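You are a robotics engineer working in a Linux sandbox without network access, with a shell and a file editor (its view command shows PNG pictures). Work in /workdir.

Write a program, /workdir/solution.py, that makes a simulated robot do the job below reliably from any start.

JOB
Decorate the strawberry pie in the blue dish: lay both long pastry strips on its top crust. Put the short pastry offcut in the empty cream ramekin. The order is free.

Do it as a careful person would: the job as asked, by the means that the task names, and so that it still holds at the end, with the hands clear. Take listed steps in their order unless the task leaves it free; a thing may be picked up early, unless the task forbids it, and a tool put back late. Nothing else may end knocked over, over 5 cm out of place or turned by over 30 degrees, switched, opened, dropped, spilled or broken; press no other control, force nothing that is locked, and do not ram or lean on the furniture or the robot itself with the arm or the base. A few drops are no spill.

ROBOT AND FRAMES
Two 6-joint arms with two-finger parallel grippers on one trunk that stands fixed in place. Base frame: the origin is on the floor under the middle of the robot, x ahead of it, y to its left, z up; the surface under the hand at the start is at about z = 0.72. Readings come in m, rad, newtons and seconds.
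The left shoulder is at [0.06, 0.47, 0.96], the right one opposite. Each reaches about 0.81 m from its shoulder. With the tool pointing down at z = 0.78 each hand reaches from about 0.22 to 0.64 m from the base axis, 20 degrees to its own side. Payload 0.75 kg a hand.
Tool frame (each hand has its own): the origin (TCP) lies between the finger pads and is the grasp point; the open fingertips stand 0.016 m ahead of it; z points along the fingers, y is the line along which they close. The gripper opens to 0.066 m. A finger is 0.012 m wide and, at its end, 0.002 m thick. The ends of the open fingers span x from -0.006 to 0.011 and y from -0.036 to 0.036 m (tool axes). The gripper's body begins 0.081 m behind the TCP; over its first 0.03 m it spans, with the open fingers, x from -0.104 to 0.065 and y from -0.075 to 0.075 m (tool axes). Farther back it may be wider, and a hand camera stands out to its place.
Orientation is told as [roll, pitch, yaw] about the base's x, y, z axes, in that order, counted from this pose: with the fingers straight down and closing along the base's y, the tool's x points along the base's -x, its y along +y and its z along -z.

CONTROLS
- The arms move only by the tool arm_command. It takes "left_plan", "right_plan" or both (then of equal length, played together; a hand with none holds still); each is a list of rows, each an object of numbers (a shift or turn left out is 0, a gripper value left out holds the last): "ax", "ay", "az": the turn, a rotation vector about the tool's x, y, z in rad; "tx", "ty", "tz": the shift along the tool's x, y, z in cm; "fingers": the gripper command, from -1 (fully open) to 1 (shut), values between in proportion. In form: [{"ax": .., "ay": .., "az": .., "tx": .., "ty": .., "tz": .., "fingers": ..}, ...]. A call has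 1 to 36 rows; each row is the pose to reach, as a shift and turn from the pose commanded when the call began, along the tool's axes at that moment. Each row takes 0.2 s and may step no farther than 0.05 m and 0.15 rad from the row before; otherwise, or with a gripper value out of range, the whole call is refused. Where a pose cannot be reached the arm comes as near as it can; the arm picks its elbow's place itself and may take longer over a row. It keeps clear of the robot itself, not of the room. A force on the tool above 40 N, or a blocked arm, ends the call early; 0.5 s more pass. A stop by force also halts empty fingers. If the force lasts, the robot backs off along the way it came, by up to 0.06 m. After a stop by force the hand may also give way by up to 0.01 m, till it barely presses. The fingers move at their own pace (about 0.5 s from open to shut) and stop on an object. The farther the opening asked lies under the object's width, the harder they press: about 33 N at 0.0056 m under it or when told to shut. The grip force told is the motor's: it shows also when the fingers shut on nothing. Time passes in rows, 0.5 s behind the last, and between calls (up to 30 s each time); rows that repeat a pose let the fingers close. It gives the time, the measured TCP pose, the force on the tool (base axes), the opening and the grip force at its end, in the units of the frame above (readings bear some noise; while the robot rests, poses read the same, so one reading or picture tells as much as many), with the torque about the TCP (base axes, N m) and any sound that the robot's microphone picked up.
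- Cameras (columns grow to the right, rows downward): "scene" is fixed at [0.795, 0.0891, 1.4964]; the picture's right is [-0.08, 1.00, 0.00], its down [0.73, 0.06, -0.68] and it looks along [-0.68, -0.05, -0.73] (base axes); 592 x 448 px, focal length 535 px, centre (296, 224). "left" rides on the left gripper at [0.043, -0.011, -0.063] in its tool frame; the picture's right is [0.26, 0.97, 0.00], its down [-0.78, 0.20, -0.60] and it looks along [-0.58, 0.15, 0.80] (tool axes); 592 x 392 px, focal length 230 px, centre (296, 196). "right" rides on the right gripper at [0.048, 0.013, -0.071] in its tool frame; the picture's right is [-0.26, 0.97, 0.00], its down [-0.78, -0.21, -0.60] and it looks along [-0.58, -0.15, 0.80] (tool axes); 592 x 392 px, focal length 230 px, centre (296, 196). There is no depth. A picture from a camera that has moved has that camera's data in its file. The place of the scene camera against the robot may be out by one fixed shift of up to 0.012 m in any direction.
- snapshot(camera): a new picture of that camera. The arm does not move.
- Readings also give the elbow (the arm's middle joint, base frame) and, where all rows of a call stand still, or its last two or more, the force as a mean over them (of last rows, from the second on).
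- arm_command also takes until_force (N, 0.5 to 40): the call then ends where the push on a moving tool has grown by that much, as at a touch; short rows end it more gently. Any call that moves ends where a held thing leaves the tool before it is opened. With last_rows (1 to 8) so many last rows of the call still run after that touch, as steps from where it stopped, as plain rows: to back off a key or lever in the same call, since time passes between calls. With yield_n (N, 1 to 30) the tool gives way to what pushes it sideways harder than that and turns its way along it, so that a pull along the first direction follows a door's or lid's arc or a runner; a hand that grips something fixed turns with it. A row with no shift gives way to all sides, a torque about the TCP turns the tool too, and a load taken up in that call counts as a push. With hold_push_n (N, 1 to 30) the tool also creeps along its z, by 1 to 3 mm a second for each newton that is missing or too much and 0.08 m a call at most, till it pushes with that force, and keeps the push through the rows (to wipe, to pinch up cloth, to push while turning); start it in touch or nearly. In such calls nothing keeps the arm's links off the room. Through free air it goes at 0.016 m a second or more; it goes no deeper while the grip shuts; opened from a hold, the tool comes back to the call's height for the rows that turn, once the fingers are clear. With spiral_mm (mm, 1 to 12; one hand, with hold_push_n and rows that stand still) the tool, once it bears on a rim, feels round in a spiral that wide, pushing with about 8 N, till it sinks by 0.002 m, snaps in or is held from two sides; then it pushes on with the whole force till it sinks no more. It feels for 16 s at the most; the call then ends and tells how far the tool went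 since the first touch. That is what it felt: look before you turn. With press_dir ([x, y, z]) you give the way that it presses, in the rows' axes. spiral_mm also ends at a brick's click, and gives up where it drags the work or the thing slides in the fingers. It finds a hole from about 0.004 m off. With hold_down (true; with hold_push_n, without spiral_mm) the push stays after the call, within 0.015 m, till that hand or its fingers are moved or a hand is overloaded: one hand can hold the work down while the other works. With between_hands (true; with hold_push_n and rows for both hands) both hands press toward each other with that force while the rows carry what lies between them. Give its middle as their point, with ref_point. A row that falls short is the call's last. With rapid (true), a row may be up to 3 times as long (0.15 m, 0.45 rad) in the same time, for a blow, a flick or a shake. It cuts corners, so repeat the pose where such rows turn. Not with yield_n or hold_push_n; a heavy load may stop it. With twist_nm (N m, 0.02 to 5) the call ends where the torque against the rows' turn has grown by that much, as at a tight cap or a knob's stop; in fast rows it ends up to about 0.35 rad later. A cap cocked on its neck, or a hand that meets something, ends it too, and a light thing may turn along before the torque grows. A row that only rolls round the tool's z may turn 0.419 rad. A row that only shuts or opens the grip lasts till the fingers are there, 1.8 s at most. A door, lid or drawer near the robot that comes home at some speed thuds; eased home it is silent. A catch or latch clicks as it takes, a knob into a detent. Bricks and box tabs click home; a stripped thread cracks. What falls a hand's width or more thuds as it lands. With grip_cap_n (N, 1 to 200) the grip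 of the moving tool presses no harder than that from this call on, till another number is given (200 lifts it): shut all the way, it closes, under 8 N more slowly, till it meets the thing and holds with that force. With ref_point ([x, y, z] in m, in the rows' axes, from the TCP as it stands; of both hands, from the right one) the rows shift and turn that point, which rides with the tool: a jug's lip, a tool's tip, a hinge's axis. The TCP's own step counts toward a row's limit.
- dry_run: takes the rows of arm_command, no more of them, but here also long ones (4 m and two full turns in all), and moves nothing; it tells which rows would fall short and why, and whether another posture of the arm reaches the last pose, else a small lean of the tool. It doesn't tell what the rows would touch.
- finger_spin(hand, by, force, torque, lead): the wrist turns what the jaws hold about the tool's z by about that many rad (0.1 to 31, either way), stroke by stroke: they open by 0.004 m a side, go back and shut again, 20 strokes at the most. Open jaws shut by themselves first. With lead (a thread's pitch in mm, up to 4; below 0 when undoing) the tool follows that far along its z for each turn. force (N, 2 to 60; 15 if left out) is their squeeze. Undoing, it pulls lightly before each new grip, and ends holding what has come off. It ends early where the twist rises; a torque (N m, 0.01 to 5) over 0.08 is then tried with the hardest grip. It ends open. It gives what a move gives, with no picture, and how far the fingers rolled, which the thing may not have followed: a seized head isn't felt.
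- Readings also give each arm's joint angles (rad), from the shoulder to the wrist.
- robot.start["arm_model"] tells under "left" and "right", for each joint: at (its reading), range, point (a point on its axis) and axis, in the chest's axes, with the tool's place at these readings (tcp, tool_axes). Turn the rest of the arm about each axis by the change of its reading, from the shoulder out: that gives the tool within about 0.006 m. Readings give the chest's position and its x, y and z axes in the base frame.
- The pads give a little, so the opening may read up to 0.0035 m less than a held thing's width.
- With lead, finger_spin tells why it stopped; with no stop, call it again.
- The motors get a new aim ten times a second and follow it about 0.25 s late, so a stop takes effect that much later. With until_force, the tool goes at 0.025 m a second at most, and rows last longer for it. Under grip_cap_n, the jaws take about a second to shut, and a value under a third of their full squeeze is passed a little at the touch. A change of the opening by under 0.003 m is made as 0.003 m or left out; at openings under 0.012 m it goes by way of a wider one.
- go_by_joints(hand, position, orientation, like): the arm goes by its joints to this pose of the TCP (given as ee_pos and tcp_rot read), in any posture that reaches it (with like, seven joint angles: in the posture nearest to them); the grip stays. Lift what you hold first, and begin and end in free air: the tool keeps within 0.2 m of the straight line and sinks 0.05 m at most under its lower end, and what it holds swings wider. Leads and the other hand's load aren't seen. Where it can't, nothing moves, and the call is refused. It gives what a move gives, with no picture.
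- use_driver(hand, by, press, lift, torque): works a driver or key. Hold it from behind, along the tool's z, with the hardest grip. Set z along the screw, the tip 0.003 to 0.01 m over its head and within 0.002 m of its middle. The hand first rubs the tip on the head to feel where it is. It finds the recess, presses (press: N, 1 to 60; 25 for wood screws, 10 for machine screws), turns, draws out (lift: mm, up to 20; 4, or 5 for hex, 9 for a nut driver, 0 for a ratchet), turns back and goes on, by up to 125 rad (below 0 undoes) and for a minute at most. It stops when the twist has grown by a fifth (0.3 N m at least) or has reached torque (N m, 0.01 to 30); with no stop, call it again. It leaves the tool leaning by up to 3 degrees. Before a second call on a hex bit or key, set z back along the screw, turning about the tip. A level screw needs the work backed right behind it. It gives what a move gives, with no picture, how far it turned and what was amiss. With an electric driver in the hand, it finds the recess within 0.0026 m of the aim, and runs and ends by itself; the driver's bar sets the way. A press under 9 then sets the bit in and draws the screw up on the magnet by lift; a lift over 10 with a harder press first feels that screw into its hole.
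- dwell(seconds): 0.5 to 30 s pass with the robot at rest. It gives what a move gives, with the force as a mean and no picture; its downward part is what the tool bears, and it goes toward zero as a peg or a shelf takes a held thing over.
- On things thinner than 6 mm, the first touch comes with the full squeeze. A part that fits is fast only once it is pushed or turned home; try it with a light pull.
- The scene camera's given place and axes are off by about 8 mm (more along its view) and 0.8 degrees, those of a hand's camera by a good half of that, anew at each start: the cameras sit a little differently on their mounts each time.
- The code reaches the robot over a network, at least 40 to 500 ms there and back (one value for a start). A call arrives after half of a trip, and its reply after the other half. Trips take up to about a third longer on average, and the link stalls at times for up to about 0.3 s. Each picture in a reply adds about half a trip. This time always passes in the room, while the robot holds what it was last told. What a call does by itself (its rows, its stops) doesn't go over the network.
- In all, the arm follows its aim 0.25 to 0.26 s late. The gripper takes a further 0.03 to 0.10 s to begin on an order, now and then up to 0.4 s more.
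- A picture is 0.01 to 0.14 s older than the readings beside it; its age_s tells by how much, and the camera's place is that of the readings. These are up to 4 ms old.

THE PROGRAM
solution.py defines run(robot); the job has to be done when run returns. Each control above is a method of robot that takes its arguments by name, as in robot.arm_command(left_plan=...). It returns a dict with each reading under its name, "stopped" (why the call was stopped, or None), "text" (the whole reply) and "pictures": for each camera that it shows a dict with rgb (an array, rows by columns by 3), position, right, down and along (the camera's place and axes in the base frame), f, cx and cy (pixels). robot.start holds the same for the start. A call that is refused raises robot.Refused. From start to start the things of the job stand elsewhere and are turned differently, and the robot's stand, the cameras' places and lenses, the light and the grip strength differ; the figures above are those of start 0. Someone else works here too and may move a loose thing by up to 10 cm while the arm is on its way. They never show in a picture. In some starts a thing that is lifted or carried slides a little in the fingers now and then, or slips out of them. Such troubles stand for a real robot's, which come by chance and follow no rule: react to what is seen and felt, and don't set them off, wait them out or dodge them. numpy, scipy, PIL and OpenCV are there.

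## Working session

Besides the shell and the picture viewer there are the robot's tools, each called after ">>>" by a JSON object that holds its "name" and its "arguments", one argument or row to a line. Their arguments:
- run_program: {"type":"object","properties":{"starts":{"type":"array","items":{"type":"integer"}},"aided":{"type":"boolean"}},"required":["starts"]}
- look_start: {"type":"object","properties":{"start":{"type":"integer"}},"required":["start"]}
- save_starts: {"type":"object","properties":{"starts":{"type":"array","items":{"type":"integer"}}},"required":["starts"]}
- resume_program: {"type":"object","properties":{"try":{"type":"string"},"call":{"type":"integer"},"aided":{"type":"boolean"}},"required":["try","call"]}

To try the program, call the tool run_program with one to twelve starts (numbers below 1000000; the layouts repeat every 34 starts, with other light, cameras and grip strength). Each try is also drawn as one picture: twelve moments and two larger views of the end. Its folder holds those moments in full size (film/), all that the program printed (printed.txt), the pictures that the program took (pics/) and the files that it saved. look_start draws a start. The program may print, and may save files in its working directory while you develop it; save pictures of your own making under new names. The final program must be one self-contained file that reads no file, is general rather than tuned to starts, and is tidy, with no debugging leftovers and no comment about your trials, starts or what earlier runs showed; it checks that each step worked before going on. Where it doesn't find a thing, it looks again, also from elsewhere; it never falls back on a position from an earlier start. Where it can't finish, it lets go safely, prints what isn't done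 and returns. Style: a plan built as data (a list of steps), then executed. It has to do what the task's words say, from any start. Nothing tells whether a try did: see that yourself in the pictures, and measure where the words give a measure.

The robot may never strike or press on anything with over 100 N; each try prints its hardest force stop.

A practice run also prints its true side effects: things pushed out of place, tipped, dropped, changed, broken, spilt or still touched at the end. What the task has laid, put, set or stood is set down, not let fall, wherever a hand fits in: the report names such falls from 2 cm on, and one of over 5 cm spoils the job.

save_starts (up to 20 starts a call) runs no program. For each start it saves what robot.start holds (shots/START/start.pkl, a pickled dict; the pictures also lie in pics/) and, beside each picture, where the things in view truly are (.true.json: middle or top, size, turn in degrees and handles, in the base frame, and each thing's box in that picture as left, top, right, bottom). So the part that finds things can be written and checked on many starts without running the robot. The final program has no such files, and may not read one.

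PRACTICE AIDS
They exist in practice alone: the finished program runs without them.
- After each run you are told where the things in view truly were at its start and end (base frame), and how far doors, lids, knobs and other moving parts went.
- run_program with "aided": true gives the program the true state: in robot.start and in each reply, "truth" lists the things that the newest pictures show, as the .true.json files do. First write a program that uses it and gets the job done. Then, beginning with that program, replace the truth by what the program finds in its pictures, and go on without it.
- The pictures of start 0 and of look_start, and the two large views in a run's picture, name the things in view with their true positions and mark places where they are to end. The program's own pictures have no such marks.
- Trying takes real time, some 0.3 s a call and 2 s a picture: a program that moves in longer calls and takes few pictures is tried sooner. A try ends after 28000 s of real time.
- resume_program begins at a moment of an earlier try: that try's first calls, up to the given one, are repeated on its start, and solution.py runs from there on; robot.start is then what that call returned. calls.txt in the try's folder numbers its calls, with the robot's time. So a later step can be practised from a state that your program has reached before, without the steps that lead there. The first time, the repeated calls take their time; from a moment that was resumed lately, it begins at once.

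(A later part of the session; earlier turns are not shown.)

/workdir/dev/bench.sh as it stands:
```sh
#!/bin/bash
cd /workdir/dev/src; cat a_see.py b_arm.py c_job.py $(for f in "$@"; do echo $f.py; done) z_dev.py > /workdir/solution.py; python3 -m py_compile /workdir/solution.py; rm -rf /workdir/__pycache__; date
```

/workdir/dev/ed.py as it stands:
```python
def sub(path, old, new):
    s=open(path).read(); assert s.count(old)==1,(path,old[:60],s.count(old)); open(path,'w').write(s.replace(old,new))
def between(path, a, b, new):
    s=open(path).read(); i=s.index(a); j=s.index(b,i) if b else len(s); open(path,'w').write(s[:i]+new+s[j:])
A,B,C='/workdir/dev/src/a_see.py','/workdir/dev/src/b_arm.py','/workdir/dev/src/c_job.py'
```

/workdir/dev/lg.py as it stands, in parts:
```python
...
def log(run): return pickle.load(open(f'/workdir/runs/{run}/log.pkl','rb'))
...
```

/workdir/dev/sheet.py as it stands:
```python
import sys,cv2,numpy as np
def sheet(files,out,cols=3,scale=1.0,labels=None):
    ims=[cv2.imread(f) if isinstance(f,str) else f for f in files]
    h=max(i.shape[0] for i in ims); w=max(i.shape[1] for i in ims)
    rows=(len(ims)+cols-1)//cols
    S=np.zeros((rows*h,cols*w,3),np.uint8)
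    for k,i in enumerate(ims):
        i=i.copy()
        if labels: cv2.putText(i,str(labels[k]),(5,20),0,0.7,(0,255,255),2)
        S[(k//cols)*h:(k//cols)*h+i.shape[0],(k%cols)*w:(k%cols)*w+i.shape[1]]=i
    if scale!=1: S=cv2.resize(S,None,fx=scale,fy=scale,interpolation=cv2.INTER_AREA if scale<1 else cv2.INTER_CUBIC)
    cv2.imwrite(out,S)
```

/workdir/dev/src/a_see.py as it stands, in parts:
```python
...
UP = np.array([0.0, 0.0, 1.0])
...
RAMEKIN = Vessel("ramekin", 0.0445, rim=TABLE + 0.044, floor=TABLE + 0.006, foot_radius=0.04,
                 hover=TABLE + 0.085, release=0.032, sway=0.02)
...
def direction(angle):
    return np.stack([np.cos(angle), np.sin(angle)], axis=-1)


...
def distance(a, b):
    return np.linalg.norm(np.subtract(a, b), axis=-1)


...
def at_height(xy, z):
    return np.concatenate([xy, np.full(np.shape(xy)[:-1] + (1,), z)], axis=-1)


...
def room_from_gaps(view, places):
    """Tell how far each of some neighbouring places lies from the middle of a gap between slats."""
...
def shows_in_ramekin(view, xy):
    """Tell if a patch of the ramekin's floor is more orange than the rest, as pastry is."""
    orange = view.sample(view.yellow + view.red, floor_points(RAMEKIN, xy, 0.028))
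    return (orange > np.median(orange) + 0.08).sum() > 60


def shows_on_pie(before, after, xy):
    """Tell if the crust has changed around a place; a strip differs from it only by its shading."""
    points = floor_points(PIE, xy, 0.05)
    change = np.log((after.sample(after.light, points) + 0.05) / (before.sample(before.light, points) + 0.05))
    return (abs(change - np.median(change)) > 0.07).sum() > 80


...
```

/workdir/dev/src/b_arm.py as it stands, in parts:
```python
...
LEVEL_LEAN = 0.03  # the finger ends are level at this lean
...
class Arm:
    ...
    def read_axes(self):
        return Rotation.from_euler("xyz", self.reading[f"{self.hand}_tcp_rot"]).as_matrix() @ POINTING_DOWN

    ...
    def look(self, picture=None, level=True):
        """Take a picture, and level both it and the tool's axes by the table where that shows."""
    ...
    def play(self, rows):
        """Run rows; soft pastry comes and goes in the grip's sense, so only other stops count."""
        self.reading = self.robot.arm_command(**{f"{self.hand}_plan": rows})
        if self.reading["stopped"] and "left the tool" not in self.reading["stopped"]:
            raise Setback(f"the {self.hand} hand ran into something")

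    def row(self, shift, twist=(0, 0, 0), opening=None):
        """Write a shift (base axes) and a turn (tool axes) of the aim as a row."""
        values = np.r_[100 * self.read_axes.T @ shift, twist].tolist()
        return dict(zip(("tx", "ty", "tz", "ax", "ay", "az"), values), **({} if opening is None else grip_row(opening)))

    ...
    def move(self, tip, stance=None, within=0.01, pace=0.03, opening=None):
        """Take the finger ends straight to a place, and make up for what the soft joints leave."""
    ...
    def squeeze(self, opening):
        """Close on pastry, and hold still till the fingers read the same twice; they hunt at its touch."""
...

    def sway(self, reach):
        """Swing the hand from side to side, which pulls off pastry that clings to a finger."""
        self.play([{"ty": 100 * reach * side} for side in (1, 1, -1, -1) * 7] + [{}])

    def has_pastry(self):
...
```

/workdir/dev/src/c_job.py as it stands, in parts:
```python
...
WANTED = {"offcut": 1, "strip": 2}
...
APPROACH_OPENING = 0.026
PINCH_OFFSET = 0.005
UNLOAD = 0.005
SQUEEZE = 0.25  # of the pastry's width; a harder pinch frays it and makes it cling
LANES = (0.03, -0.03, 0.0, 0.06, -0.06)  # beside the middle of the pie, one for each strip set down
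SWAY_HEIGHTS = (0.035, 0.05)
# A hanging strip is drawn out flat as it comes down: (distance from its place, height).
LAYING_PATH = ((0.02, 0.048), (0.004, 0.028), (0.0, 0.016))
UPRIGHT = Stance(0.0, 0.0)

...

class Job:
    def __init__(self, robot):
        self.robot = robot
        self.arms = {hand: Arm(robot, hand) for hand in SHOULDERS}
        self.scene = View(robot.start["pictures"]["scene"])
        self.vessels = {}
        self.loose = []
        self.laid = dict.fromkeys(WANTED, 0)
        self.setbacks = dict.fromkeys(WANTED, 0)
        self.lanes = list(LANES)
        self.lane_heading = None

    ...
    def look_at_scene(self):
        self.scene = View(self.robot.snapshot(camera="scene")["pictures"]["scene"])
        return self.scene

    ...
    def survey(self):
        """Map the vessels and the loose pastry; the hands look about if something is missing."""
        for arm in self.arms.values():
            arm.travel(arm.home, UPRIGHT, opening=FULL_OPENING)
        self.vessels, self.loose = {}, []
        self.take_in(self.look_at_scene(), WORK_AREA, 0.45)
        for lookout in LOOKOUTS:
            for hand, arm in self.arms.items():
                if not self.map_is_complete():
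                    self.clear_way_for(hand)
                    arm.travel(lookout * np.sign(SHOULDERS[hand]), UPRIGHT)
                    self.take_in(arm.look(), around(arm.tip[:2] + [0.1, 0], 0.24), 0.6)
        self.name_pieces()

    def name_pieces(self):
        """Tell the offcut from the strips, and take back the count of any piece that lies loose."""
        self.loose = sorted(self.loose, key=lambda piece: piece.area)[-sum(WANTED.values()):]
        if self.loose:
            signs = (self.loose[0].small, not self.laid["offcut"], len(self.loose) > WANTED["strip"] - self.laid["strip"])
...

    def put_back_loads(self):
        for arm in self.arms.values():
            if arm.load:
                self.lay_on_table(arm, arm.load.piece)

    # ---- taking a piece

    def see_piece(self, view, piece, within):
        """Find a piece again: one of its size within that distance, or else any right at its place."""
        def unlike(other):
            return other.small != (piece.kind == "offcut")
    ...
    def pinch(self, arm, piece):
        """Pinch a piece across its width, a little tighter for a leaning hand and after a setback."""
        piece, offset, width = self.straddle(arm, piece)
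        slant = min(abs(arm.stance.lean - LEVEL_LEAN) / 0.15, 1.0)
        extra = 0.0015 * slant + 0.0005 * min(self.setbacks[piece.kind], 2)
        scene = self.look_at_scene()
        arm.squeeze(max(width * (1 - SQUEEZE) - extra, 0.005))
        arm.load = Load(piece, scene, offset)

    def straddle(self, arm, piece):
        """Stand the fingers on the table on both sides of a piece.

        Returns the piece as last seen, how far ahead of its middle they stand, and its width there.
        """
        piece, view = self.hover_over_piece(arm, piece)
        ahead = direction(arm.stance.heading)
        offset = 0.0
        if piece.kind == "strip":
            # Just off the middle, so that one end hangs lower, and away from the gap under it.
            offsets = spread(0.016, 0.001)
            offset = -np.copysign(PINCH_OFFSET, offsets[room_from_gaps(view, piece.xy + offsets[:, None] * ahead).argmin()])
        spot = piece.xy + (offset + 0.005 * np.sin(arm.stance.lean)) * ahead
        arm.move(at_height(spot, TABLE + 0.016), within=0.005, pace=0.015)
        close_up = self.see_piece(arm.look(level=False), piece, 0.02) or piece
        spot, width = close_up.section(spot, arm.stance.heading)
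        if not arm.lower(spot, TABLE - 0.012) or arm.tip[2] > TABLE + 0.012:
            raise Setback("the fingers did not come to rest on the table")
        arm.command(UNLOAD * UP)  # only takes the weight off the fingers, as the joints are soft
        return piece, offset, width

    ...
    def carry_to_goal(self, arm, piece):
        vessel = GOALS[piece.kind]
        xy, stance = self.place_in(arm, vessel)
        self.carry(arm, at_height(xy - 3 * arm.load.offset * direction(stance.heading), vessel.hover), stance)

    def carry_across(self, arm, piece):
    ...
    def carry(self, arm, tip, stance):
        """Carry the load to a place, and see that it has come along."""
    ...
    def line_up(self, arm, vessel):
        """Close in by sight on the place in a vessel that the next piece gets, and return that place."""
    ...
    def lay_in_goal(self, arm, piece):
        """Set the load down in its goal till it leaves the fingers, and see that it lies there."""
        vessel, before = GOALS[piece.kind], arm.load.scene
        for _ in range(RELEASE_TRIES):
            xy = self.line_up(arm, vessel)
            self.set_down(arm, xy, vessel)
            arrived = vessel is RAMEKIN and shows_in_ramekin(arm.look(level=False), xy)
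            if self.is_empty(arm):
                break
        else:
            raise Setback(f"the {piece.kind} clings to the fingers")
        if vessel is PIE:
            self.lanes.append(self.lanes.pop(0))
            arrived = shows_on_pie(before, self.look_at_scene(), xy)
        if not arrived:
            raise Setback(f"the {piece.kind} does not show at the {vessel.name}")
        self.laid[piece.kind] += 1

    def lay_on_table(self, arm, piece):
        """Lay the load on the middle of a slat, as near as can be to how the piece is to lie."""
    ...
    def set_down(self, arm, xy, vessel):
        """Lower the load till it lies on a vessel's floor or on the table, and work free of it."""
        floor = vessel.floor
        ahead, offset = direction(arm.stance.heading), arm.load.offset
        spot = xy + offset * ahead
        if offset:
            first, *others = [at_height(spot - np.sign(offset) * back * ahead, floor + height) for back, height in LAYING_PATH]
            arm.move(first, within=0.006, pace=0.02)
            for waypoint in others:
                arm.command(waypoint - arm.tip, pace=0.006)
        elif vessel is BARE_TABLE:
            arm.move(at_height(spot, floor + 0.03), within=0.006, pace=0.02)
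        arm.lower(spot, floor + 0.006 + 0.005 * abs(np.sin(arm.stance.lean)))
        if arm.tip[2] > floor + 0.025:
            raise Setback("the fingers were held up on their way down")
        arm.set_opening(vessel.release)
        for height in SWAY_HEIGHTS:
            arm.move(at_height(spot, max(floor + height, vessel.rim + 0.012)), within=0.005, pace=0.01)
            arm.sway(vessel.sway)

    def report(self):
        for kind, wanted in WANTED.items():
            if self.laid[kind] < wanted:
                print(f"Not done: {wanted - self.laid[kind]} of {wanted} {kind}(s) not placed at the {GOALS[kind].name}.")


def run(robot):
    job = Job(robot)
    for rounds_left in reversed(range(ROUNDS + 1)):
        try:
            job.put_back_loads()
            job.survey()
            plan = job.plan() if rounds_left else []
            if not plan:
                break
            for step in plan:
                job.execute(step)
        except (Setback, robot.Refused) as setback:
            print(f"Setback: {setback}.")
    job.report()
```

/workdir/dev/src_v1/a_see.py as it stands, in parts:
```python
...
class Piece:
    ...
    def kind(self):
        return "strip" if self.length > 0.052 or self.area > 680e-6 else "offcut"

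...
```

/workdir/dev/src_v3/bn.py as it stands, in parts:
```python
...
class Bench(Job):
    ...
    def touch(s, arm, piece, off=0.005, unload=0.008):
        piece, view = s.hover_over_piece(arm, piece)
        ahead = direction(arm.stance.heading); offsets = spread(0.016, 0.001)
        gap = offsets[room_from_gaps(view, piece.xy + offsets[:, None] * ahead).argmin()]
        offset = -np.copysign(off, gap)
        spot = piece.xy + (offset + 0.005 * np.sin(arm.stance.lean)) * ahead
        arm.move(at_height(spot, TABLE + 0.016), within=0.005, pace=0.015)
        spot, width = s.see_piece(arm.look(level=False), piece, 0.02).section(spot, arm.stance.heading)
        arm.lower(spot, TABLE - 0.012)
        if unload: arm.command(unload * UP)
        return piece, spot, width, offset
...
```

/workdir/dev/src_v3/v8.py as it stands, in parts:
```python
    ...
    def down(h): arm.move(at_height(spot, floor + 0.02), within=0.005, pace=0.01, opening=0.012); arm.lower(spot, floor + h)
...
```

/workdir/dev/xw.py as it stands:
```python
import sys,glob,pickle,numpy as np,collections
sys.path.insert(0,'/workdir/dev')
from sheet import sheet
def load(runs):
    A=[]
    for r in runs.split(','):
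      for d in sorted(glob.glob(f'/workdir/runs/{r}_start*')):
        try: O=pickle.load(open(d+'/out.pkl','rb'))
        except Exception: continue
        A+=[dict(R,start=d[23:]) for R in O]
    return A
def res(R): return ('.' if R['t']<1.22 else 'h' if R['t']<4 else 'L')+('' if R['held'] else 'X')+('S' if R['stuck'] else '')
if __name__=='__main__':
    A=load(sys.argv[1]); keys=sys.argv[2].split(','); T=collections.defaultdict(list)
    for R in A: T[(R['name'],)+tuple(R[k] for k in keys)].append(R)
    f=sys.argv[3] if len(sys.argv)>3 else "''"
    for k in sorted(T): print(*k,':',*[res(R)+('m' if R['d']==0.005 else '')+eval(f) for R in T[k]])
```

```bash
cd /workdir && python3 - <<'EOF'
import sys; sys.path.insert(0,'dev')
from xw import *
from lg import log,short
for s in ('0','1','2','3','5','7','9','11','12','16'):
    O=[R for R in load('048') if R['start']==s]; L=log('048_start'+s)
    # landing sequences: lower calls followed by the UNLOAD command
    seqs=[];cur=[]
    for i,(n,k,r) in enumerate(L):
        if n=='arm_command' and 'lower' in k['tag']: cur.append(i)
        elif cur:
            if n=='arm_command' and abs(k['left_plan'][0].get('tz',0)+0.5)<0.02: seqs.append(cur+[i])
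            cur=[]
    for R,q in zip(O,seqs):
        if abs(R['lat1'])>3:
            print(s,R['name'],R['d'],'lat0 %.1f lat1 %.1f'%(R['lat0'],R['lat1']))
            j=q[0]-1
            while L[j][0]!='arm_command': j-=1
            for i in [j]+q:
                n,k,r=L[i]; row=k['left_plan'][-1]
                print('   ',np.round([row.get(a,0)*10 for a in ('tx','ty','tz')],1),np.round(np.degrees([row.get(a,0) for a in ('ax','ay','az')]),1),np.round(np.array(r['left_ee_pos'])*1000,1),np.round(np.degrees(r['left_tcp_rot']),1),r['left_wrist_force'])
EOF
```

```text
0 B 0.025 lat0 7.3 lat1 7.4
    [-19.6   2.3  11.8] [ 0.1  0.4 -0. ] [454.9  19.4 762.4] [ -1.9  -1.5 -89.7] [-21.3, 23.8, 3.2]
    [-3.8  3.1 10. ] [ 0.   0.1 -0. ] [454.6  19.2 762.3] [ -1.9  -1.5 -89.7] [-7.9, 9.9, 4.4]
    [ 0.3  0.3 10. ] [ 0.   0.1 -0. ] [454.7  18.8 755.3] [ -1.6  -1.8 -89.7] [3.3, -2.5, 5.0]
    [-3.7  3.2  9.7] [ 0.1  0.2 -0. ] [454.2  19.2 753.7] [ -1.7  -1.7 -89.7] [-0.8, 1.9, 4.9]
    [-3.8  3.5  8.8] [0.1 0.2 0. ] [453.8  19.5 750. ] [ -1.4  -1.5 -89.7] [6.5, -5.7, 4.2]
    [-3.8  3.7  6.5] [0.2 0.1 0. ] [453.5  19.4 747.7] [ -1.3  -1.6 -89.7] [6.4, -6.6, 3.4]
    [-3.9  3.8  5.2] [ 0.2  0.2 -0. ] [453.5  19.2 747.3] [ -1.3  -1.6 -89.7] [4.5, -3.9, 3.5]
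    [0.1 0.1 4.9] [ 0.2  0.2 -0. ] [453.   19.7 743.2] [ -1.2  -1.7 -89.6] [5.1, -6.5, 3.9]
    [-4.   4.   2.5] [0.2 0.2 0. ] [452.8  19.8 742.7] [ -1.3  -1.7 -89.6] [5.4, -6.0, 3.5]
    [-4.   4.   2.2] [0.2 0.2 0. ] [452.9  20.1 742.3] [ -1.3  -1.6 -89.6] [3.3, -5.5, 3.0]
    [0.1 0.  2. ] [0.2 0.2 0. ] [452.1  20.5 739.5] [ -1.3  -1.6 -89.6] [7.0, -7.0, 3.3]
    [-4.  4.  2.] [0.2 0.2 0. ] [451.9  20.6 739.2] [ -1.4  -1.6 -89.6] [5.5, -6.0, 2.7]
    [0.1 0.  2. ] [0.2 0.2 0. ] [451.3  21.8 736.4] [ -1.5  -1.5 -89.6] [17.6, -19.2, 4.7]
    [-4.  4.  2.] [0.2 0.1 0. ] [451.3  21.8 736.4] [ -1.5  -1.5 -89.6] [15.7, -17.2, 5.8]
    [0.1 0.1 2. ] [0.2 0.1 0. ] [451.4  21.7 736.4] [ -1.4  -1.5 -89.7] [9.5, -10.5, 6.2]
    [-0.1 -0.1 -5. ] [0. 0. 0.] [451.3  21.8 736.4] [ -1.4  -1.5 -89.7] [10.8, -11.7, 2.8]
1 B 0.025 lat0 3.9 lat1 3.9
    [-10.2   2.7   1.1] [-0.2 -0.1  0.4] [446.   10.6 746. ] [ -1.7  -2.2 -86. ] [13.9, -15.9, -1.7]
    [-4.1  3.6  4.2] [-0.1 -0.1  0.1] [446.4   9.8 746.9] [ -1.6  -2.3 -86. ] [-18.0, 20.7, 1.9]
    [0.2 0.1 4.7] [-0.1 -0.1  0.1] [446.5   9.2 747. ] [ -1.5  -2.5 -86.1] [-11.8, 14.3, 5.4]
    [0.2 0.1 4.7] [-0. -0.  0.] [447.3   8.5 741.9] [ -1.2  -2.8 -86.1] [8.4, -9.8, 2.2]
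    [-4.1  2.5  2.1] [0.  0.1 0. ] [447.    8.8 740.7] [ -1.2  -2.8 -86.1] [10.4, -10.6, 1.1]
    [-4.1  2.7  2.1] [0.  0.1 0. ] [446.9   8.8 740.5] [ -1.3  -2.7 -86.1] [-12.0, 15.1, 3.4]
    [0.1 0.  2. ] [0. 0. 0.] [446.7   9.1 738.6] [ -1.2  -2.8 -86.1] [11.0, -11.7, 1.0]
    [-4.1  2.9  2.1] [0.  0.1 0. ] [446.7   8.6 737.1] [ -1.1  -2.9 -86.1] [11.3, -12.3, 0.6]
    [-4.1  2.9  2.2] [0.1 0.1 0. ] [446.6   8.7 736.8] [ -1.1  -2.9 -86.1] [9.9, -12.3, 1.5]
    [0.1 0.  2. ] [0.1 0.1 0. ] [446.7   8.7 736.7] [ -1.   -2.9 -86.1] [17.6, -20.2, 4.6]
    [-0.3 -0.1 -5. ] [0. 0. 0.] [446.7   8.7 736.8] [ -1.   -2.9 -86.1] [15.0, -16.8, 0.7]
7 B 0.025 lat0 5.2 lat1 5.6
    [-19.    2.2   7.3] [ 0.1  0.3 -0.1] [455.4  18.6 759.1] [ -1.2  -1.4 -90.6] [-4.2, 6.0, 2.7]
    [-3.7  1.9 10.1] [ 0.1  0.1 -0. ] [455.   18.2 759. ] [ -1.2  -1.4 -90.6] [-12.9, 14.8, 5.1]
    [ 0.2  0.2 10. ] [ 0.1  0.1 -0. ] [455.2  17.9 752.7] [ -0.9  -1.7 -90.6] [3.9, -4.3, 3.8]
    [-3.7  1.9  8.2] [ 0.1  0.2 -0. ] [455.   18.3 750.7] [ -1.   -1.6 -90.6] [0.4, 0.7, 4.5]
    [-3.8  2.1  7. ] [ 0.1  0.1 -0. ] [453.5  19.7 744.1] [ -1.1  -1.4 -90.5] [-1.4, 2.8, 1.4]
    [-3.9  3.1  3. ] [0.1 0.1 0. ] [453.5  19.7 744. ] [ -1.1  -1.4 -90.6] [-5.8, 7.4, 2.7]
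    [0.1 0.1 2.9] [ 0.1  0.1 -0. ] [454.1  18.8 743.8] [ -1.   -1.6 -90.6] [1.6, -1.5, 3.4]
    [0.1 0.  2.8] [ 0.1  0.1 -0. ] [452.9  20.4 739.5] [ -1.1  -1.5 -90.5] [7.9, -7.8, 1.9]
    [-3.9  3.5  2. ] [ 0.1  0.1 -0. ] [452.7  20.4 739.2] [ -1.1  -1.5 -90.5] [6.4, -6.9, 1.3]
    [0.1 0.  2. ] [ 0.1  0.1 -0. ] [452.8  20.3 739. ] [ -1.   -1.5 -90.5] [0.5, -1.3, 3.5]
    [-0.1 -0.1 -5. ] [0. 0. 0.] [452.4  20.6 738.8] [ -1.2  -1.4 -90.6] [-2.8, 3.2, 0.0]
```

```bash
cd /workdir && cp -r dev/src dev/src_v4 && cat > /tmp/e.py <<'EOF'
import sys; sys.path.insert(0,'/workdir/dev')
from ed import *
sub(B,'''    def sway(self, reach):
        """Swing the hand from side to side, which pulls off pastry that clings to a finger."""
        self.play([{"ty": 100 * reach * side} for side in (1, 1, -1, -1) * 7] + [{}])
''','''    def sway(self, reach, rise):
        """Swing the hand from side to side as it rises, which pulls off pastry that clings to a finger."""
        sides = (1, 1, -1, -1) * 8 + (0,)
        self.play([self.row(side * reach * self.read_axes[:, 1] + height * UP)
                   for side, height in zip(sides, np.linspace(0, rise, len(sides)))])
''')
sub(C,'''PINCH_OFFSET = 0.005
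''','''PINCH_OFFSETS = (0.005, 0.014)  # from a strip's middle, in turn, so that a second try bites fresh pastry
''')
sub(C,'''SWAY_HEIGHTS = (0.035, 0.05)
# A hanging strip is drawn out flat as it comes down: (distance from its place, height).
LAYING_PATH = ((0.02, 0.048), (0.004, 0.028), (0.0, 0.016))
''','''SWAY_HEIGHTS = (0.035, 0.05, 0.07, 0.095)
# A hanging strip is drawn out flat as it comes down. Each waypoint is (distance from its place,
# height), and grows by LAYING_GROWTH times the pinch's offset from the strip's middle.
LAYING_PATH = np.array([[0.010, 0.041], [-0.001, 0.025], [0.0, 0.016]])
LAYING_GROWTH = np.array([[2.0, 1.45], [1.1, 0.55], [0.0, 0.0]])
''')
sub(C,'''        self.loose = []
        self.laid''','''        self.loose = []
        self.pinched = []
        self.laid''')
sub(C,'''        self.vessels, self.loose = {}, []
''','''        strips = [piece for piece in self.loose if piece.kind == "strip"]
        self.vessels, self.loose = {}, []
''')
sub(C,'''        self.name_pieces()

    def name_pieces(self):
        """Tell the offcut from the strips, and take back the count of any piece that lies loose."""
        self.loose = sorted(self.loose, key=lambda piece: piece.area)[-sum(WANTED.values()):]
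''','''        self.name_pieces(strips)

    def name_pieces(self, known_strips):
        """Tell the offcut from the strips, and take back the count of any piece that lies loose."""
        largest = sorted(self.loose, key=lambda piece: piece.area)[-sum(WANTED.values()):]
        self.loose = sorted(largest, key=lambda piece: count_near(piece, known_strips) > 0)
''')
sub(C,'''class Job:
''','''def count_near(piece, others):
    return sum(distance(piece.xy, other.xy) < 0.035 for other in others)


class Job:
''')
sub(C,'''    def put_back_loads(self):
        for arm in self.arms.values():
            if arm.load:
                self.lay_on_table(arm, arm.load.piece)
''','''    def put_back_loads(self):
        """Lay whatever the hands still hold on the table; tell if they are empty then."""
        for arm in 2 * list(self.arms.values()):
            try:
                if arm.load:
                    self.lay_on_table(arm, arm.load.piece)
            except (Setback, self.robot.Refused) as setback:
                print(f"Setback: {setback}.")
        return not any(arm.load for arm in self.arms.values())
''')
sub(C,'''        """Pinch a piece across its width, a little tighter for a leaning hand and after a setback."""
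        piece, offset, width = self.straddle(arm, piece)
        slant = min(abs(arm.stance.lean - LEVEL_LEAN) / 0.15, 1.0)
        extra = 0.0015 * slant + 0.0005 * min(self.setbacks[piece.kind], 2)
        scene = self.look_at_scene()
        arm.squeeze(max(width * (1 - SQUEEZE) - extra, 0.005))
''','''        """Pinch a piece across its width, a little tighter with a leaning hand."""
        piece, offset, width = self.straddle(arm, piece)
        slant = min(abs(arm.stance.lean - LEVEL_LEAN) / 0.15, 1.0)
        scene = self.look_at_scene()
        arm.squeeze(max(width - max(SQUEEZE * width, LEAST_SQUEEZE) - 0.0015 * slant, 0.005))
        self.pinched.append(piece)
''')
sub(C,'''LANES =''','''LEAST_SQUEEZE = 0.0028
LANES =''')
sub(C,'''            offset = -np.copysign(PINCH_OFFSET, offsets[room_from_gaps(view, piece.xy + offsets[:, None] * ahead).argmin()])
''','''            gap = offsets[room_from_gaps(view, piece.xy + offsets[:, None] * ahead).argmin()]
            offset = -np.copysign(PINCH_OFFSETS[count_near(piece, self.pinched) % len(PINCH_OFFSETS)], gap)
''')
sub(C,'''        self.carry(arm, at_height(xy - 3 * arm.load.offset * direction(stance.heading), vessel.hover), stance)
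''','''        if arm.load.offset:
            tip = laying_path(xy, vessel.floor, stance, arm.load.offset)[0]
        else:
            tip = at_height(xy, vessel.hover)
        self.carry(arm, tip, stance)
''')
sub(C,'''def count_near(''','''def laying_path(xy, floor, stance, offset):
    """Return the waypoints that lay a strip with its middle at a place, the longer end first."""
    back, height = (LAYING_PATH + abs(offset) * LAYING_GROWTH).T
    return np.column_stack([xy + np.outer(offset - np.sign(offset) * back, direction(stance.heading)), floor + height])


def count_near(''')
sub(C,'''            first, *others = [at_height(spot - np.sign(offset) * back * ahead, floor + height) for back, height in LAYING_PATH]
''','''            first, *others = laying_path(xy, floor, arm.stance, offset)
''')
sub(C,'''        for height in SWAY_HEIGHTS:
            arm.move(at_height(spot, max(floor + height, vessel.rim + 0.012)), within=0.005, pace=0.01)
            arm.sway(vessel.sway)
''','''        heights = np.maximum(floor + np.array(SWAY_HEIGHTS), vessel.rim + 0.012)
        for low, high in zip(heights, heights[1:]):
            arm.move(at_height(spot, low), within=0.006, pace=0.01)
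            arm.sway(vessel.sway, high - low)
''')
sub(C,'''            arrived = vessel is RAMEKIN and shows_in_ramekin(arm.look(level=False), xy)
''','')
sub(C,'''            arrived = shows_on_pie(before, self.look_at_scene(), xy)
''','''            arrived = shows_on_pie(before, self.look_at_scene(), xy)
        else:
            xy = self.line_up(arm, vessel)
            arrived = shows_in_ramekin(arm.look(level=False), xy)
''')
sub(C,'''            job.put_back_loads()
            job.survey()''','''            job.survey()''')
sub(C,'''            print(f"Setback: {setback}.")
    job.report()''','''            print(f"Setback: {setback}.")
            if not job.put_back_loads():
                break
    job.report()''')
EOF
python3 /tmp/e.py && cat > dev/src/probe.py <<'EOF'

# ---- development probes
def _state(arm, kind=None):
    r = arm.robot.snapshot(camera=arm.hand)
    T = [t for t in r.get("truth", []) if t["name"] in ("pastry strip", "pastry offcut")]
    if not T: return "?"
    t = min(T, key=lambda t: distance(t["centre"], arm.tip)); c = np.array(t["corners"])
    d = distance(t["centre"][:2], arm.tip[:2])
    if d > 0.07: return "gone"
    held = t["top_z"] > arm.tip[2] - 0.012
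    return ("H" if held else "f") + f"{distance(c[:, None], c).max()*1000:.0f}" + ("" if held or t["centre"][2] < 0.76 else f"^{t['top_z']*1000-775:.0f}")
def _wrap(cls, name, after=None, before=None):
    f = getattr(cls, name)
    def g(*a, **k):
        if before: before(*a)
        r = f(*a, **k)
        if after: after(r, *a)
        return r
    g.__name__ = name; setattr(cls, name, g)
_say = lambda *a: print(*a, end=" ")
_AIDED = lambda arm: "truth" in arm.robot.start
def _before(job, arm, p):
    if "vary" in globals(): vary(job, arm, p)
_wrap(Job, "straddle", lambda r, job, arm, p: _say(f"{p.kind[0]}{p.xy[0]*100:.0f}{arm.hand[0].upper()}" + (f" l{np.degrees(arm.stance.lean):.0f}" if abs(arm.stance.lean - 0.03) > 0.03 else "") + (f" @{r[1]*1000:.0f}" if r[1] else "") + f" {r[2]*1000:.1f}"), _before)
_t = [0]
_wrap(Arm, "squeeze", lambda r, arm, w: _say(f">{w*1000:.1f} {arm.reading['time']-_t[0]:.1f}s"), lambda arm, w: _t.__setitem__(0, arm.reading["time"]))
_wrap(Arm, "has_pastry", lambda r, arm: _say("y" if r else "n"))
_n = [None]
def _sd(job, arm, xy, v): _n[0] = None; _say(">" + v.name[0], _state(arm) if _AIDED(arm) else "")
_wrap(Job, "set_down", before=_sd)
_wrap(Job, "lay_in_goal", lambda r, job, arm, p: print("ok"))
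def _pre(arm, *r):
    if _AIDED(arm) and _n[0] is None: _n[0] = _state(arm); _say(_n[0])
def _post(_, arm, *r):
    if _AIDED(arm) and _n[0][0] == "H": _n[0] = _state(arm); _say("~" + _n[0])
_wrap(Arm, "sway", _post, _pre)
EOF
cat > dev/src/m.py <<'EOF'
def vary(job, arm, p):
    global PINCH_OFFSETS, APPROACH_OPENING
    rng = np.random.default_rng(int(abs(arm.robot.start["left_wrist_force"][0]) * 1e5 + abs(arm.robot.start["left_ee_pos"][0]) * 1e4))
    a, b = rng.integers(2, size=2)
    PINCH_OFFSETS = (0.005, 0.014) if a ^ (p.xy[0] > 0.4) else (0.014, 0.005)
    APPROACH_OPENING = 0.036 if p.kind == "strip" and p.xy[0] > 0.4 and b else 0.026
    if APPROACH_OPENING > 0.03: _say("wide")
EOF
dev/bench.sh probe m
```

```text
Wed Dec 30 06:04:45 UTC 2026
```

>>> {"name": "run_program", "arguments": {
  "starts": [0,1,2,3,5,7,9,11,12,14,15,16],
  "aided": true
}}

```text
start 0: the program ran to its end; ended at 493 s after 358 calls; force stops 0; side effects: none; picture: runs/049_start0/film.png
truly, at the start (base frame, m): pastry offcut middle [0.379, -0.07, 0.722]; ramekin middle [0.255, -0.263, 0.743], turned -52.0 degrees; pastry strip middle [0.349, 0.028, 0.722]; strawberry pie middle [0.372, 0.337, 0.753]; pastry strip middle [0.449, 0.035, 0.722]; pie dish middle [0.372, 0.334, 0.751], turned 0.0 degrees; baking sheet middle [0.39, 0.33, 0.729], turned 0.0 degrees
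truly, at the end (base frame, m): pastry offcut middle [0.252, -0.272, 0.73]; ramekin middle [0.256, -0.263, 0.743], turned -51.0 degrees; pastry strip middle [0.399, 0.339, 0.78]; strawberry pie middle [0.372, 0.337, 0.753]; pastry strip middle [0.415, 0.219, 0.773]; pie dish middle [0.372, 0.334, 0.751], turned 0.0 degrees; baking sheet middle [0.39, 0.33, 0.729], turned 0.0 degrees
o37R 14.3 >10.7 6.9s >r H36 f38 n ok
wide s44L @14 16.8 >12.6 5.8s >p H57 H71 ~H67 ~H57 ~H63 n ok
s34L @5 13.1 >9.8 2.9s n Setback: the strip did not come up.
s33L @-14 15.1 >11.3 2.3s >p gone gone n Setback: the strip does not show at the pie.
s31L @5 10.5 >7.6 2.2s n Setback: the strip did not come up.
s31L @14 17.4 >13.0 3.2s n Setback: the strip did not come up.
s31L @5 9.3 >6.5 2.8s n Setback: the strip did not come up.
s31L @14 9.4 >6.6 2.2s n Setback: the strip did not come up.
s31L @5 6.4 >5.0 4.8s >p H48 f77^12 n ok
calls 359 real 1323

start 1: the program ran to its end; ended at 306 s after 185 calls; force stops 0; side effects: none; picture: runs/049_start1/film.png
truly, at the start (base frame, m): pastry offcut middle [0.379, -0.07, 0.722]; ramekin middle [0.327, -0.271, 0.743], turned -156.0 degrees; pastry strip middle [0.349, 0.028, 0.722]; strawberry pie middle [0.372, 0.337, 0.753]; pastry strip middle [0.449, 0.035, 0.722]; pie dish middle [0.372, 0.334, 0.751], turned 0.0 degrees; baking sheet middle [0.39, 0.33, 0.729], turned 0.0 degrees
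truly, at the end (base frame, m): pastry offcut middle [0.345, -0.291, 0.732]; ramekin middle [0.327, -0.271, 0.743], turned -156.0 degrees; pastry strip middle [0.348, 0.321, 0.782]; strawberry pie middle [0.372, 0.337, 0.753]; pastry strip middle [0.414, 0.242, 0.777]; pie dish middle [0.372, 0.334, 0.751], turned 0.0 degrees; baking sheet middle [0.39, 0.33, 0.729], turned 0.0 degrees
o40R 14.8 >11.0 3.6s >r H40 f24 n ok
s46L @14 16.6 >12.4 2.9s >p gone gone y >p gone gone n ok
s37L @5 13.2 >9.9 2.9s >p H40 f51^14 n ok
calls 186 real 661

start 2: the program ran to its end; ended at 257 s after 154 calls; force stops 0; side effects: none; picture: runs/049_start2/film.png
truly, at the start (base frame, m): pastry offcut middle [0.379, -0.07, 0.722]; ramekin middle [0.354, -0.291, 0.743], turned -179.0 degrees; pastry strip middle [0.349, 0.028, 0.722]; strawberry pie middle [0.372, 0.337, 0.753]; pastry strip middle [0.449, 0.035, 0.722]; pie dish middle [0.372, 0.334, 0.751], turned 0.0 degrees; baking sheet middle [0.39, 0.33, 0.729], turned 0.0 degrees
truly, at the end (base frame, m): pastry offcut middle [0.374, -0.29, 0.743]; ramekin middle [0.352, -0.291, 0.743], turned -178.0 degrees; pastry strip middle [0.341, 0.322, 0.782]; strawberry pie middle [0.372, 0.337, 0.753]; pastry strip middle [0.378, 0.345, 0.778]; pie dish middle [0.372, 0.334, 0.751], turned 0.0 degrees; baking sheet middle [0.39, 0.33, 0.729], turned 0.0 degrees
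o37R 14.7 >11.0 3.1s >r H33 H37 ~H34 ~H37 ~H45 n ok
wide s44L @14 16.6 >12.4 3.0s >p H56 f78^10 n ok
s34L @5 13.4 >10.0 7.7s >p H38 f50^13 n ok
calls 155 real 466

start 3: the program ran to its end; ended at 291 s after 174 calls; force stops 0; side effects: strip is still touched; picture: runs/049_start3/film.png
truly, at the start (base frame, m): pastry offcut middle [0.379, -0.07, 0.722]; ramekin middle [0.28, -0.134, 0.743], turned 69.0 degrees; pastry strip middle [0.349, 0.028, 0.722]; strawberry pie middle [0.372, 0.337, 0.753]; pastry strip middle [0.449, 0.035, 0.722]; pie dish middle [0.372, 0.334, 0.751], turned 0.0 degrees; baking sheet middle [0.39, 0.33, 0.729], turned 0.0 degrees
truly, at the end (base frame, m): pastry offcut middle [0.291, -0.151, 0.73]; ramekin middle [0.28, -0.134, 0.743], turned 69.0 degrees; pastry strip middle [0.349, 0.028, 0.722]; strawberry pie middle [0.372, 0.337, 0.753]; pastry strip middle [0.379, 0.338, 0.793]; pie dish middle [0.372, 0.334, 0.751], turned 0.0 degrees; baking sheet middle [0.39, 0.33, 0.729], turned 0.0 degrees
o38R 14.5 >10.8 3.3s >r H50 f31 n ok
wide s45L @14 16.5 >12.3 2.7s >p H58 H69 ~H81 ~H86 ~H104 n ok
Setback: the strip is not where it was.
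Setback: the strip is not where it was.
Setback: the strip is not where it was.
Setback: the strip is not where it was.
Setback: the strip is not where it was.
Setback: the strip is not where it was.
Setback: the strip is not where it was.
Setback: the strip is not where it was.
Not done: 1 of 2 strip(s) not placed at the pie.
calls 175 real 798

start 5: the program ran to its end; ended at 373 s after 278 calls; force stops 0; side effects: none; picture: runs/049_start5/film.png
truly, at the start (base frame, m): pastry offcut middle [0.379, -0.02, 0.722]; ramekin middle [0.329, -0.122, 0.743], turned -89.0 degrees; pastry strip middle [0.349, 0.078, 0.722]; strawberry pie middle [0.372, 0.387, 0.753]; pastry strip middle [0.449, 0.085, 0.722]; pie dish middle [0.372, 0.384, 0.751], turned 0.0 degrees; baking sheet middle [0.39, 0.38, 0.729], turned 0.0 degrees
truly, at the end (base frame, m): pastry offcut middle [0.328, -0.121, 0.733]; ramekin middle [0.329, -0.122, 0.743], turned -89.0 degrees; pastry strip middle [0.359, 0.354, 0.782]; strawberry pie middle [0.372, 0.387, 0.753]; pastry strip middle [0.422, 0.385, 0.78]; pie dish middle [0.372, 0.384, 0.751], turned 0.0 degrees; baking sheet middle [0.39, 0.38, 0.729], turned 0.0 degrees
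o36R 13.8 >10.3 3.1s n Setback: the offcut did not come up.
s43L @14 16.5 >12.3 2.9s n Setback: the strip did not come up.
o36R 9.6 >6.7 2.7s >r H35 f34 n ok
s42L @-5 23.2 >17.3 2.8s n Setback: the strip did not come up.
s40L @-5 21.5 >16.0 2.3s n Setback: the strip did not come up.
s40L @-5 17.6 >13.2 2.1s >p H52 f57^13 n ok
s33L @5 13.3 >10.0 2.3s >p H40 f53^15 n ok
calls 279 real 508

start 7: the program ran to its end; ended at 199 s after 153 calls; force stops 0; side effects: none; picture: runs/049_start7/film.png
truly, at the start (base frame, m): pastry offcut middle [0.379, -0.07, 0.722]; ramekin middle [0.258, -0.24, 0.743], turned 50.0 degrees; pastry strip middle [0.349, 0.028, 0.722]; strawberry pie middle [0.372, 0.337, 0.753]; pastry strip middle [0.449, 0.035, 0.722]; pie dish middle [0.372, 0.334, 0.751], turned 0.0 degrees; baking sheet middle [0.39, 0.33, 0.729], turned 0.0 degrees
truly, at the end (base frame, m): pastry offcut middle [0.29, -0.351, 0.738]; ramekin middle [0.296, -0.32, 0.743], turned 50.0 degrees; pastry strip middle [0.347, 0.319, 0.781]; strawberry pie middle [0.372, 0.337, 0.753]; pastry strip middle [0.382, 0.348, 0.778]; pie dish middle [0.372, 0.334, 0.751], turned 0.0 degrees; baking sheet middle [0.39, 0.33, 0.729], turned 0.0 degrees
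o38R 14.7 >11.0 1.9s >r H36 H36 ~f46 n ok
s44L @14 17.8 >13.3 1.9s >p H51 f71^7 n ok
s34L @5 13.9 >10.4 1.9s >p H38 f54^15 n ok
calls 154 real 348

start 9: the program ran to its end; ended at 248 s after 184 calls; force stops 0; side effects: none; picture: runs/049_start9/film.png
truly, at the start (base frame, m): pastry offcut middle [0.379, -0.07, 0.722]; ramekin middle [0.275, -0.206, 0.743], turned -97.0 degrees; pastry strip middle [0.349, 0.028, 0.722]; strawberry pie middle [0.372, 0.337, 0.753]; pastry strip middle [0.449, 0.035, 0.722]; pie dish middle [0.372, 0.334, 0.751], turned 0.0 degrees; baking sheet middle [0.39, 0.33, 0.729], turned 0.0 degrees
truly, at the end (base frame, m): pastry offcut middle [0.281, -0.21, 0.73]; ramekin middle [0.277, -0.207, 0.743], turned -98.0 degrees; pastry strip middle [0.352, 0.313, 0.78]; strawberry pie middle [0.372, 0.337, 0.753]; pastry strip middle [0.418, 0.312, 0.775]; pie dish middle [0.372, 0.334, 0.751], turned 0.0 degrees; baking sheet middle [0.39, 0.33, 0.729], turned 0.0 degrees
o38R 14.3 >10.7 4.7s >r H36 f35 n ok
s45L @14 17.2 >12.9 5.3s >p H65 H80 ~H80 ~H81 ~H83 n ok
s35L @5 14.2 >10.6 2.4s n Setback: the strip did not come up.
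s35L @14 12.6 >9.4 1.8s >p H38 f64^12 n ok
calls 185 real 688

start 11: the program ran to its end; ended at 203 s after 151 calls; force stops 0; side effects: none; picture: runs/049_start11/film.png
truly, at the start (base frame, m): pastry offcut middle [0.379, -0.07, 0.722]; ramekin middle [0.256, -0.147, 0.743], turned -174.0 degrees; pastry strip middle [0.349, 0.028, 0.722]; strawberry pie middle [0.372, 0.337, 0.753]; pastry strip middle [0.449, 0.035, 0.722]; pie dish middle [0.372, 0.334, 0.751], turned 0.0 degrees; baking sheet middle [0.39, 0.33, 0.729], turned 0.0 degrees
truly, at the end (base frame, m): pastry offcut middle [0.256, -0.152, 0.73]; ramekin middle [0.256, -0.146, 0.743], turned -174.0 degrees; pastry strip middle [0.347, 0.316, 0.78]; strawberry pie middle [0.372, 0.337, 0.753]; pastry strip middle [0.403, 0.338, 0.78]; pie dish middle [0.372, 0.334, 0.751], turned 0.0 degrees; baking sheet middle [0.39, 0.33, 0.729], turned 0.0 degrees
o38R 13.9 >10.4 1.8s >r H36 f37 n ok
wide s45L @5 16.0 >11.9 6.5s >p H52 f53^14 n ok
s35L @14 12.8 >9.6 1.8s >p H40 f65^13 n ok
calls 152 real 331

start 12: the program ran to its end; ended at 262 s after 190 calls; force stops 0; side effects: none; picture: runs/049_start12/film.png
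truly, at the start (base frame, m): pastry offcut middle [0.379, -0.07, 0.722]; ramekin middle [0.381, -0.213, 0.743], turned 15.0 degrees; pastry strip middle [0.349, 0.028, 0.722]; strawberry pie middle [0.372, 0.337, 0.753]; pastry strip middle [0.449, 0.035, 0.722]; pie dish middle [0.372, 0.334, 0.751], turned 0.0 degrees; baking sheet middle [0.39, 0.33, 0.729], turned 0.0 degrees
truly, at the end (base frame, m): pastry offcut middle [0.362, -0.219, 0.73]; ramekin middle [0.381, -0.213, 0.743], turned 15.0 degrees; pastry strip middle [0.348, 0.316, 0.78]; strawberry pie middle [0.372, 0.337, 0.753]; pastry strip middle [0.38, 0.345, 0.778]; pie dish middle [0.372, 0.334, 0.751], turned 0.0 degrees; baking sheet middle [0.39, 0.33, 0.729], turned 0.0 degrees
o36R 14.3 >10.7 2.3s >r H36 f38 n ok
wide s44L @14 16.2 >12.1 2.3s >p H69 H82 ~f92^6 n ok
s33L @5 13.6 >10.2 2.8s n Setback: the strip did not come up.
s33L @14 12.4 >9.2 2.3s >p H42 f65^12 n ok
calls 191 real 474

start 14: the program ran to its end; ended at 274 s after 209 calls; force stops 0; side effects: none; picture: runs/049_start14/film.png
truly, at the start (base frame, m): pastry offcut middle [0.379, -0.07, 0.722]; ramekin middle [0.341, -0.19, 0.743], turned 71.0 degrees; pastry strip middle [0.349, 0.028, 0.722]; strawberry pie middle [0.372, 0.337, 0.753]; pastry strip middle [0.449, 0.035, 0.722]; pie dish middle [0.372, 0.334, 0.751], turned 0.0 degrees; baking sheet middle [0.39, 0.33, 0.729], turned 0.0 degrees
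truly, at the end (base frame, m): pastry offcut middle [0.249, -0.183, 0.731]; ramekin middle [0.247, -0.202, 0.743], turned 74.0 degrees; pastry strip middle [0.378, 0.321, 0.782]; strawberry pie middle [0.372, 0.337, 0.753]; pastry strip middle [0.393, 0.336, 0.779]; pie dish middle [0.372, 0.334, 0.751], turned 0.0 degrees; baking sheet middle [0.39, 0.33, 0.729], turned 0.0 degrees
o39R 14.6 >10.9 1.9s >r H34 H30 ~f40 n ok
s46L @5 16.5 >12.3 2.5s >p H53 f59^8 n ok
s36L @14 12.6 >9.4 2.4s >p f59^8 f59^8 n Setback: the strip does not show at the pie.
s36L @5 11.1 >8.3 1.9s >p H39 f53^16 n ok
calls 210 real 432

start 15: the program ran to its end; ended at 320 s after 198 calls; force stops 0; side effects: none; picture: runs/049_start15/film.png
truly, at the start (base frame, m): pastry offcut middle [0.379, -0.07, 0.722]; ramekin middle [0.351, -0.195, 0.743], turned 145.0 degrees; pastry strip middle [0.349, 0.028, 0.722]; strawberry pie middle [0.372, 0.337, 0.753]; pastry strip middle [0.449, 0.035, 0.722]; pie dish middle [0.372, 0.334, 0.751], turned 0.0 degrees; baking sheet middle [0.39, 0.33, 0.729], turned 0.0 degrees
truly, at the end (base frame, m): pastry offcut middle [0.348, -0.198, 0.73]; ramekin middle [0.349, -0.196, 0.743], turned 146.0 degrees; pastry strip middle [0.326, 0.311, 0.779]; strawberry pie middle [0.372, 0.337, 0.753]; pastry strip middle [0.416, 0.348, 0.779]; pie dish middle [0.372, 0.334, 0.751], turned 0.0 degrees; baking sheet middle [0.39, 0.33, 0.729], turned 0.0 degrees
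o38R 14.4 >10.8 3.2s >r H37 f36 n ok
wide s45L @5 16.7 >12.5 3.0s >p H51 f67^22 n ok
s35L @14 13.9 >10.4 3.8s n Setback: the strip did not come up.
s35L @5 13.1 >9.8 3.2s >p H28 f44^12 n ok
calls 199 real 504

start 16: the program ran to its end; ended at 238 s after 153 calls; force stops 0; side effects: none; picture: runs/049_start16/film.png
truly, at the start (base frame, m): pastry offcut middle [0.379, -0.02, 0.722]; ramekin middle [0.237, -0.075, 0.743], turned 63.0 degrees; pastry strip middle [0.349, 0.078, 0.722]; strawberry pie middle [0.372, 0.387, 0.753]; pastry strip middle [0.449, 0.085, 0.722]; pie dish middle [0.372, 0.384, 0.751], turned 0.0 degrees; baking sheet middle [0.39, 0.38, 0.729], turned 0.0 degrees
truly, at the end (base frame, m): pastry offcut middle [0.237, -0.076, 0.73]; ramekin middle [0.24, -0.075, 0.743], turned 63.0 degrees; pastry strip middle [0.347, 0.365, 0.782]; strawberry pie middle [0.372, 0.387, 0.753]; pastry strip middle [0.42, 0.392, 0.779]; pie dish middle [0.372, 0.384, 0.751], turned 0.0 degrees; baking sheet middle [0.39, 0.38, 0.729], turned 0.0 degrees
o38R 14.1 >10.5 2.6s >r H37 f37 n ok
wide s45L @14 16.4 >12.3 2.6s >p H66 H77 ~f86^13 n ok
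s35L @5 13.3 >9.9 2.7s >p H38 f52^14 n ok
calls 154 real 466
```

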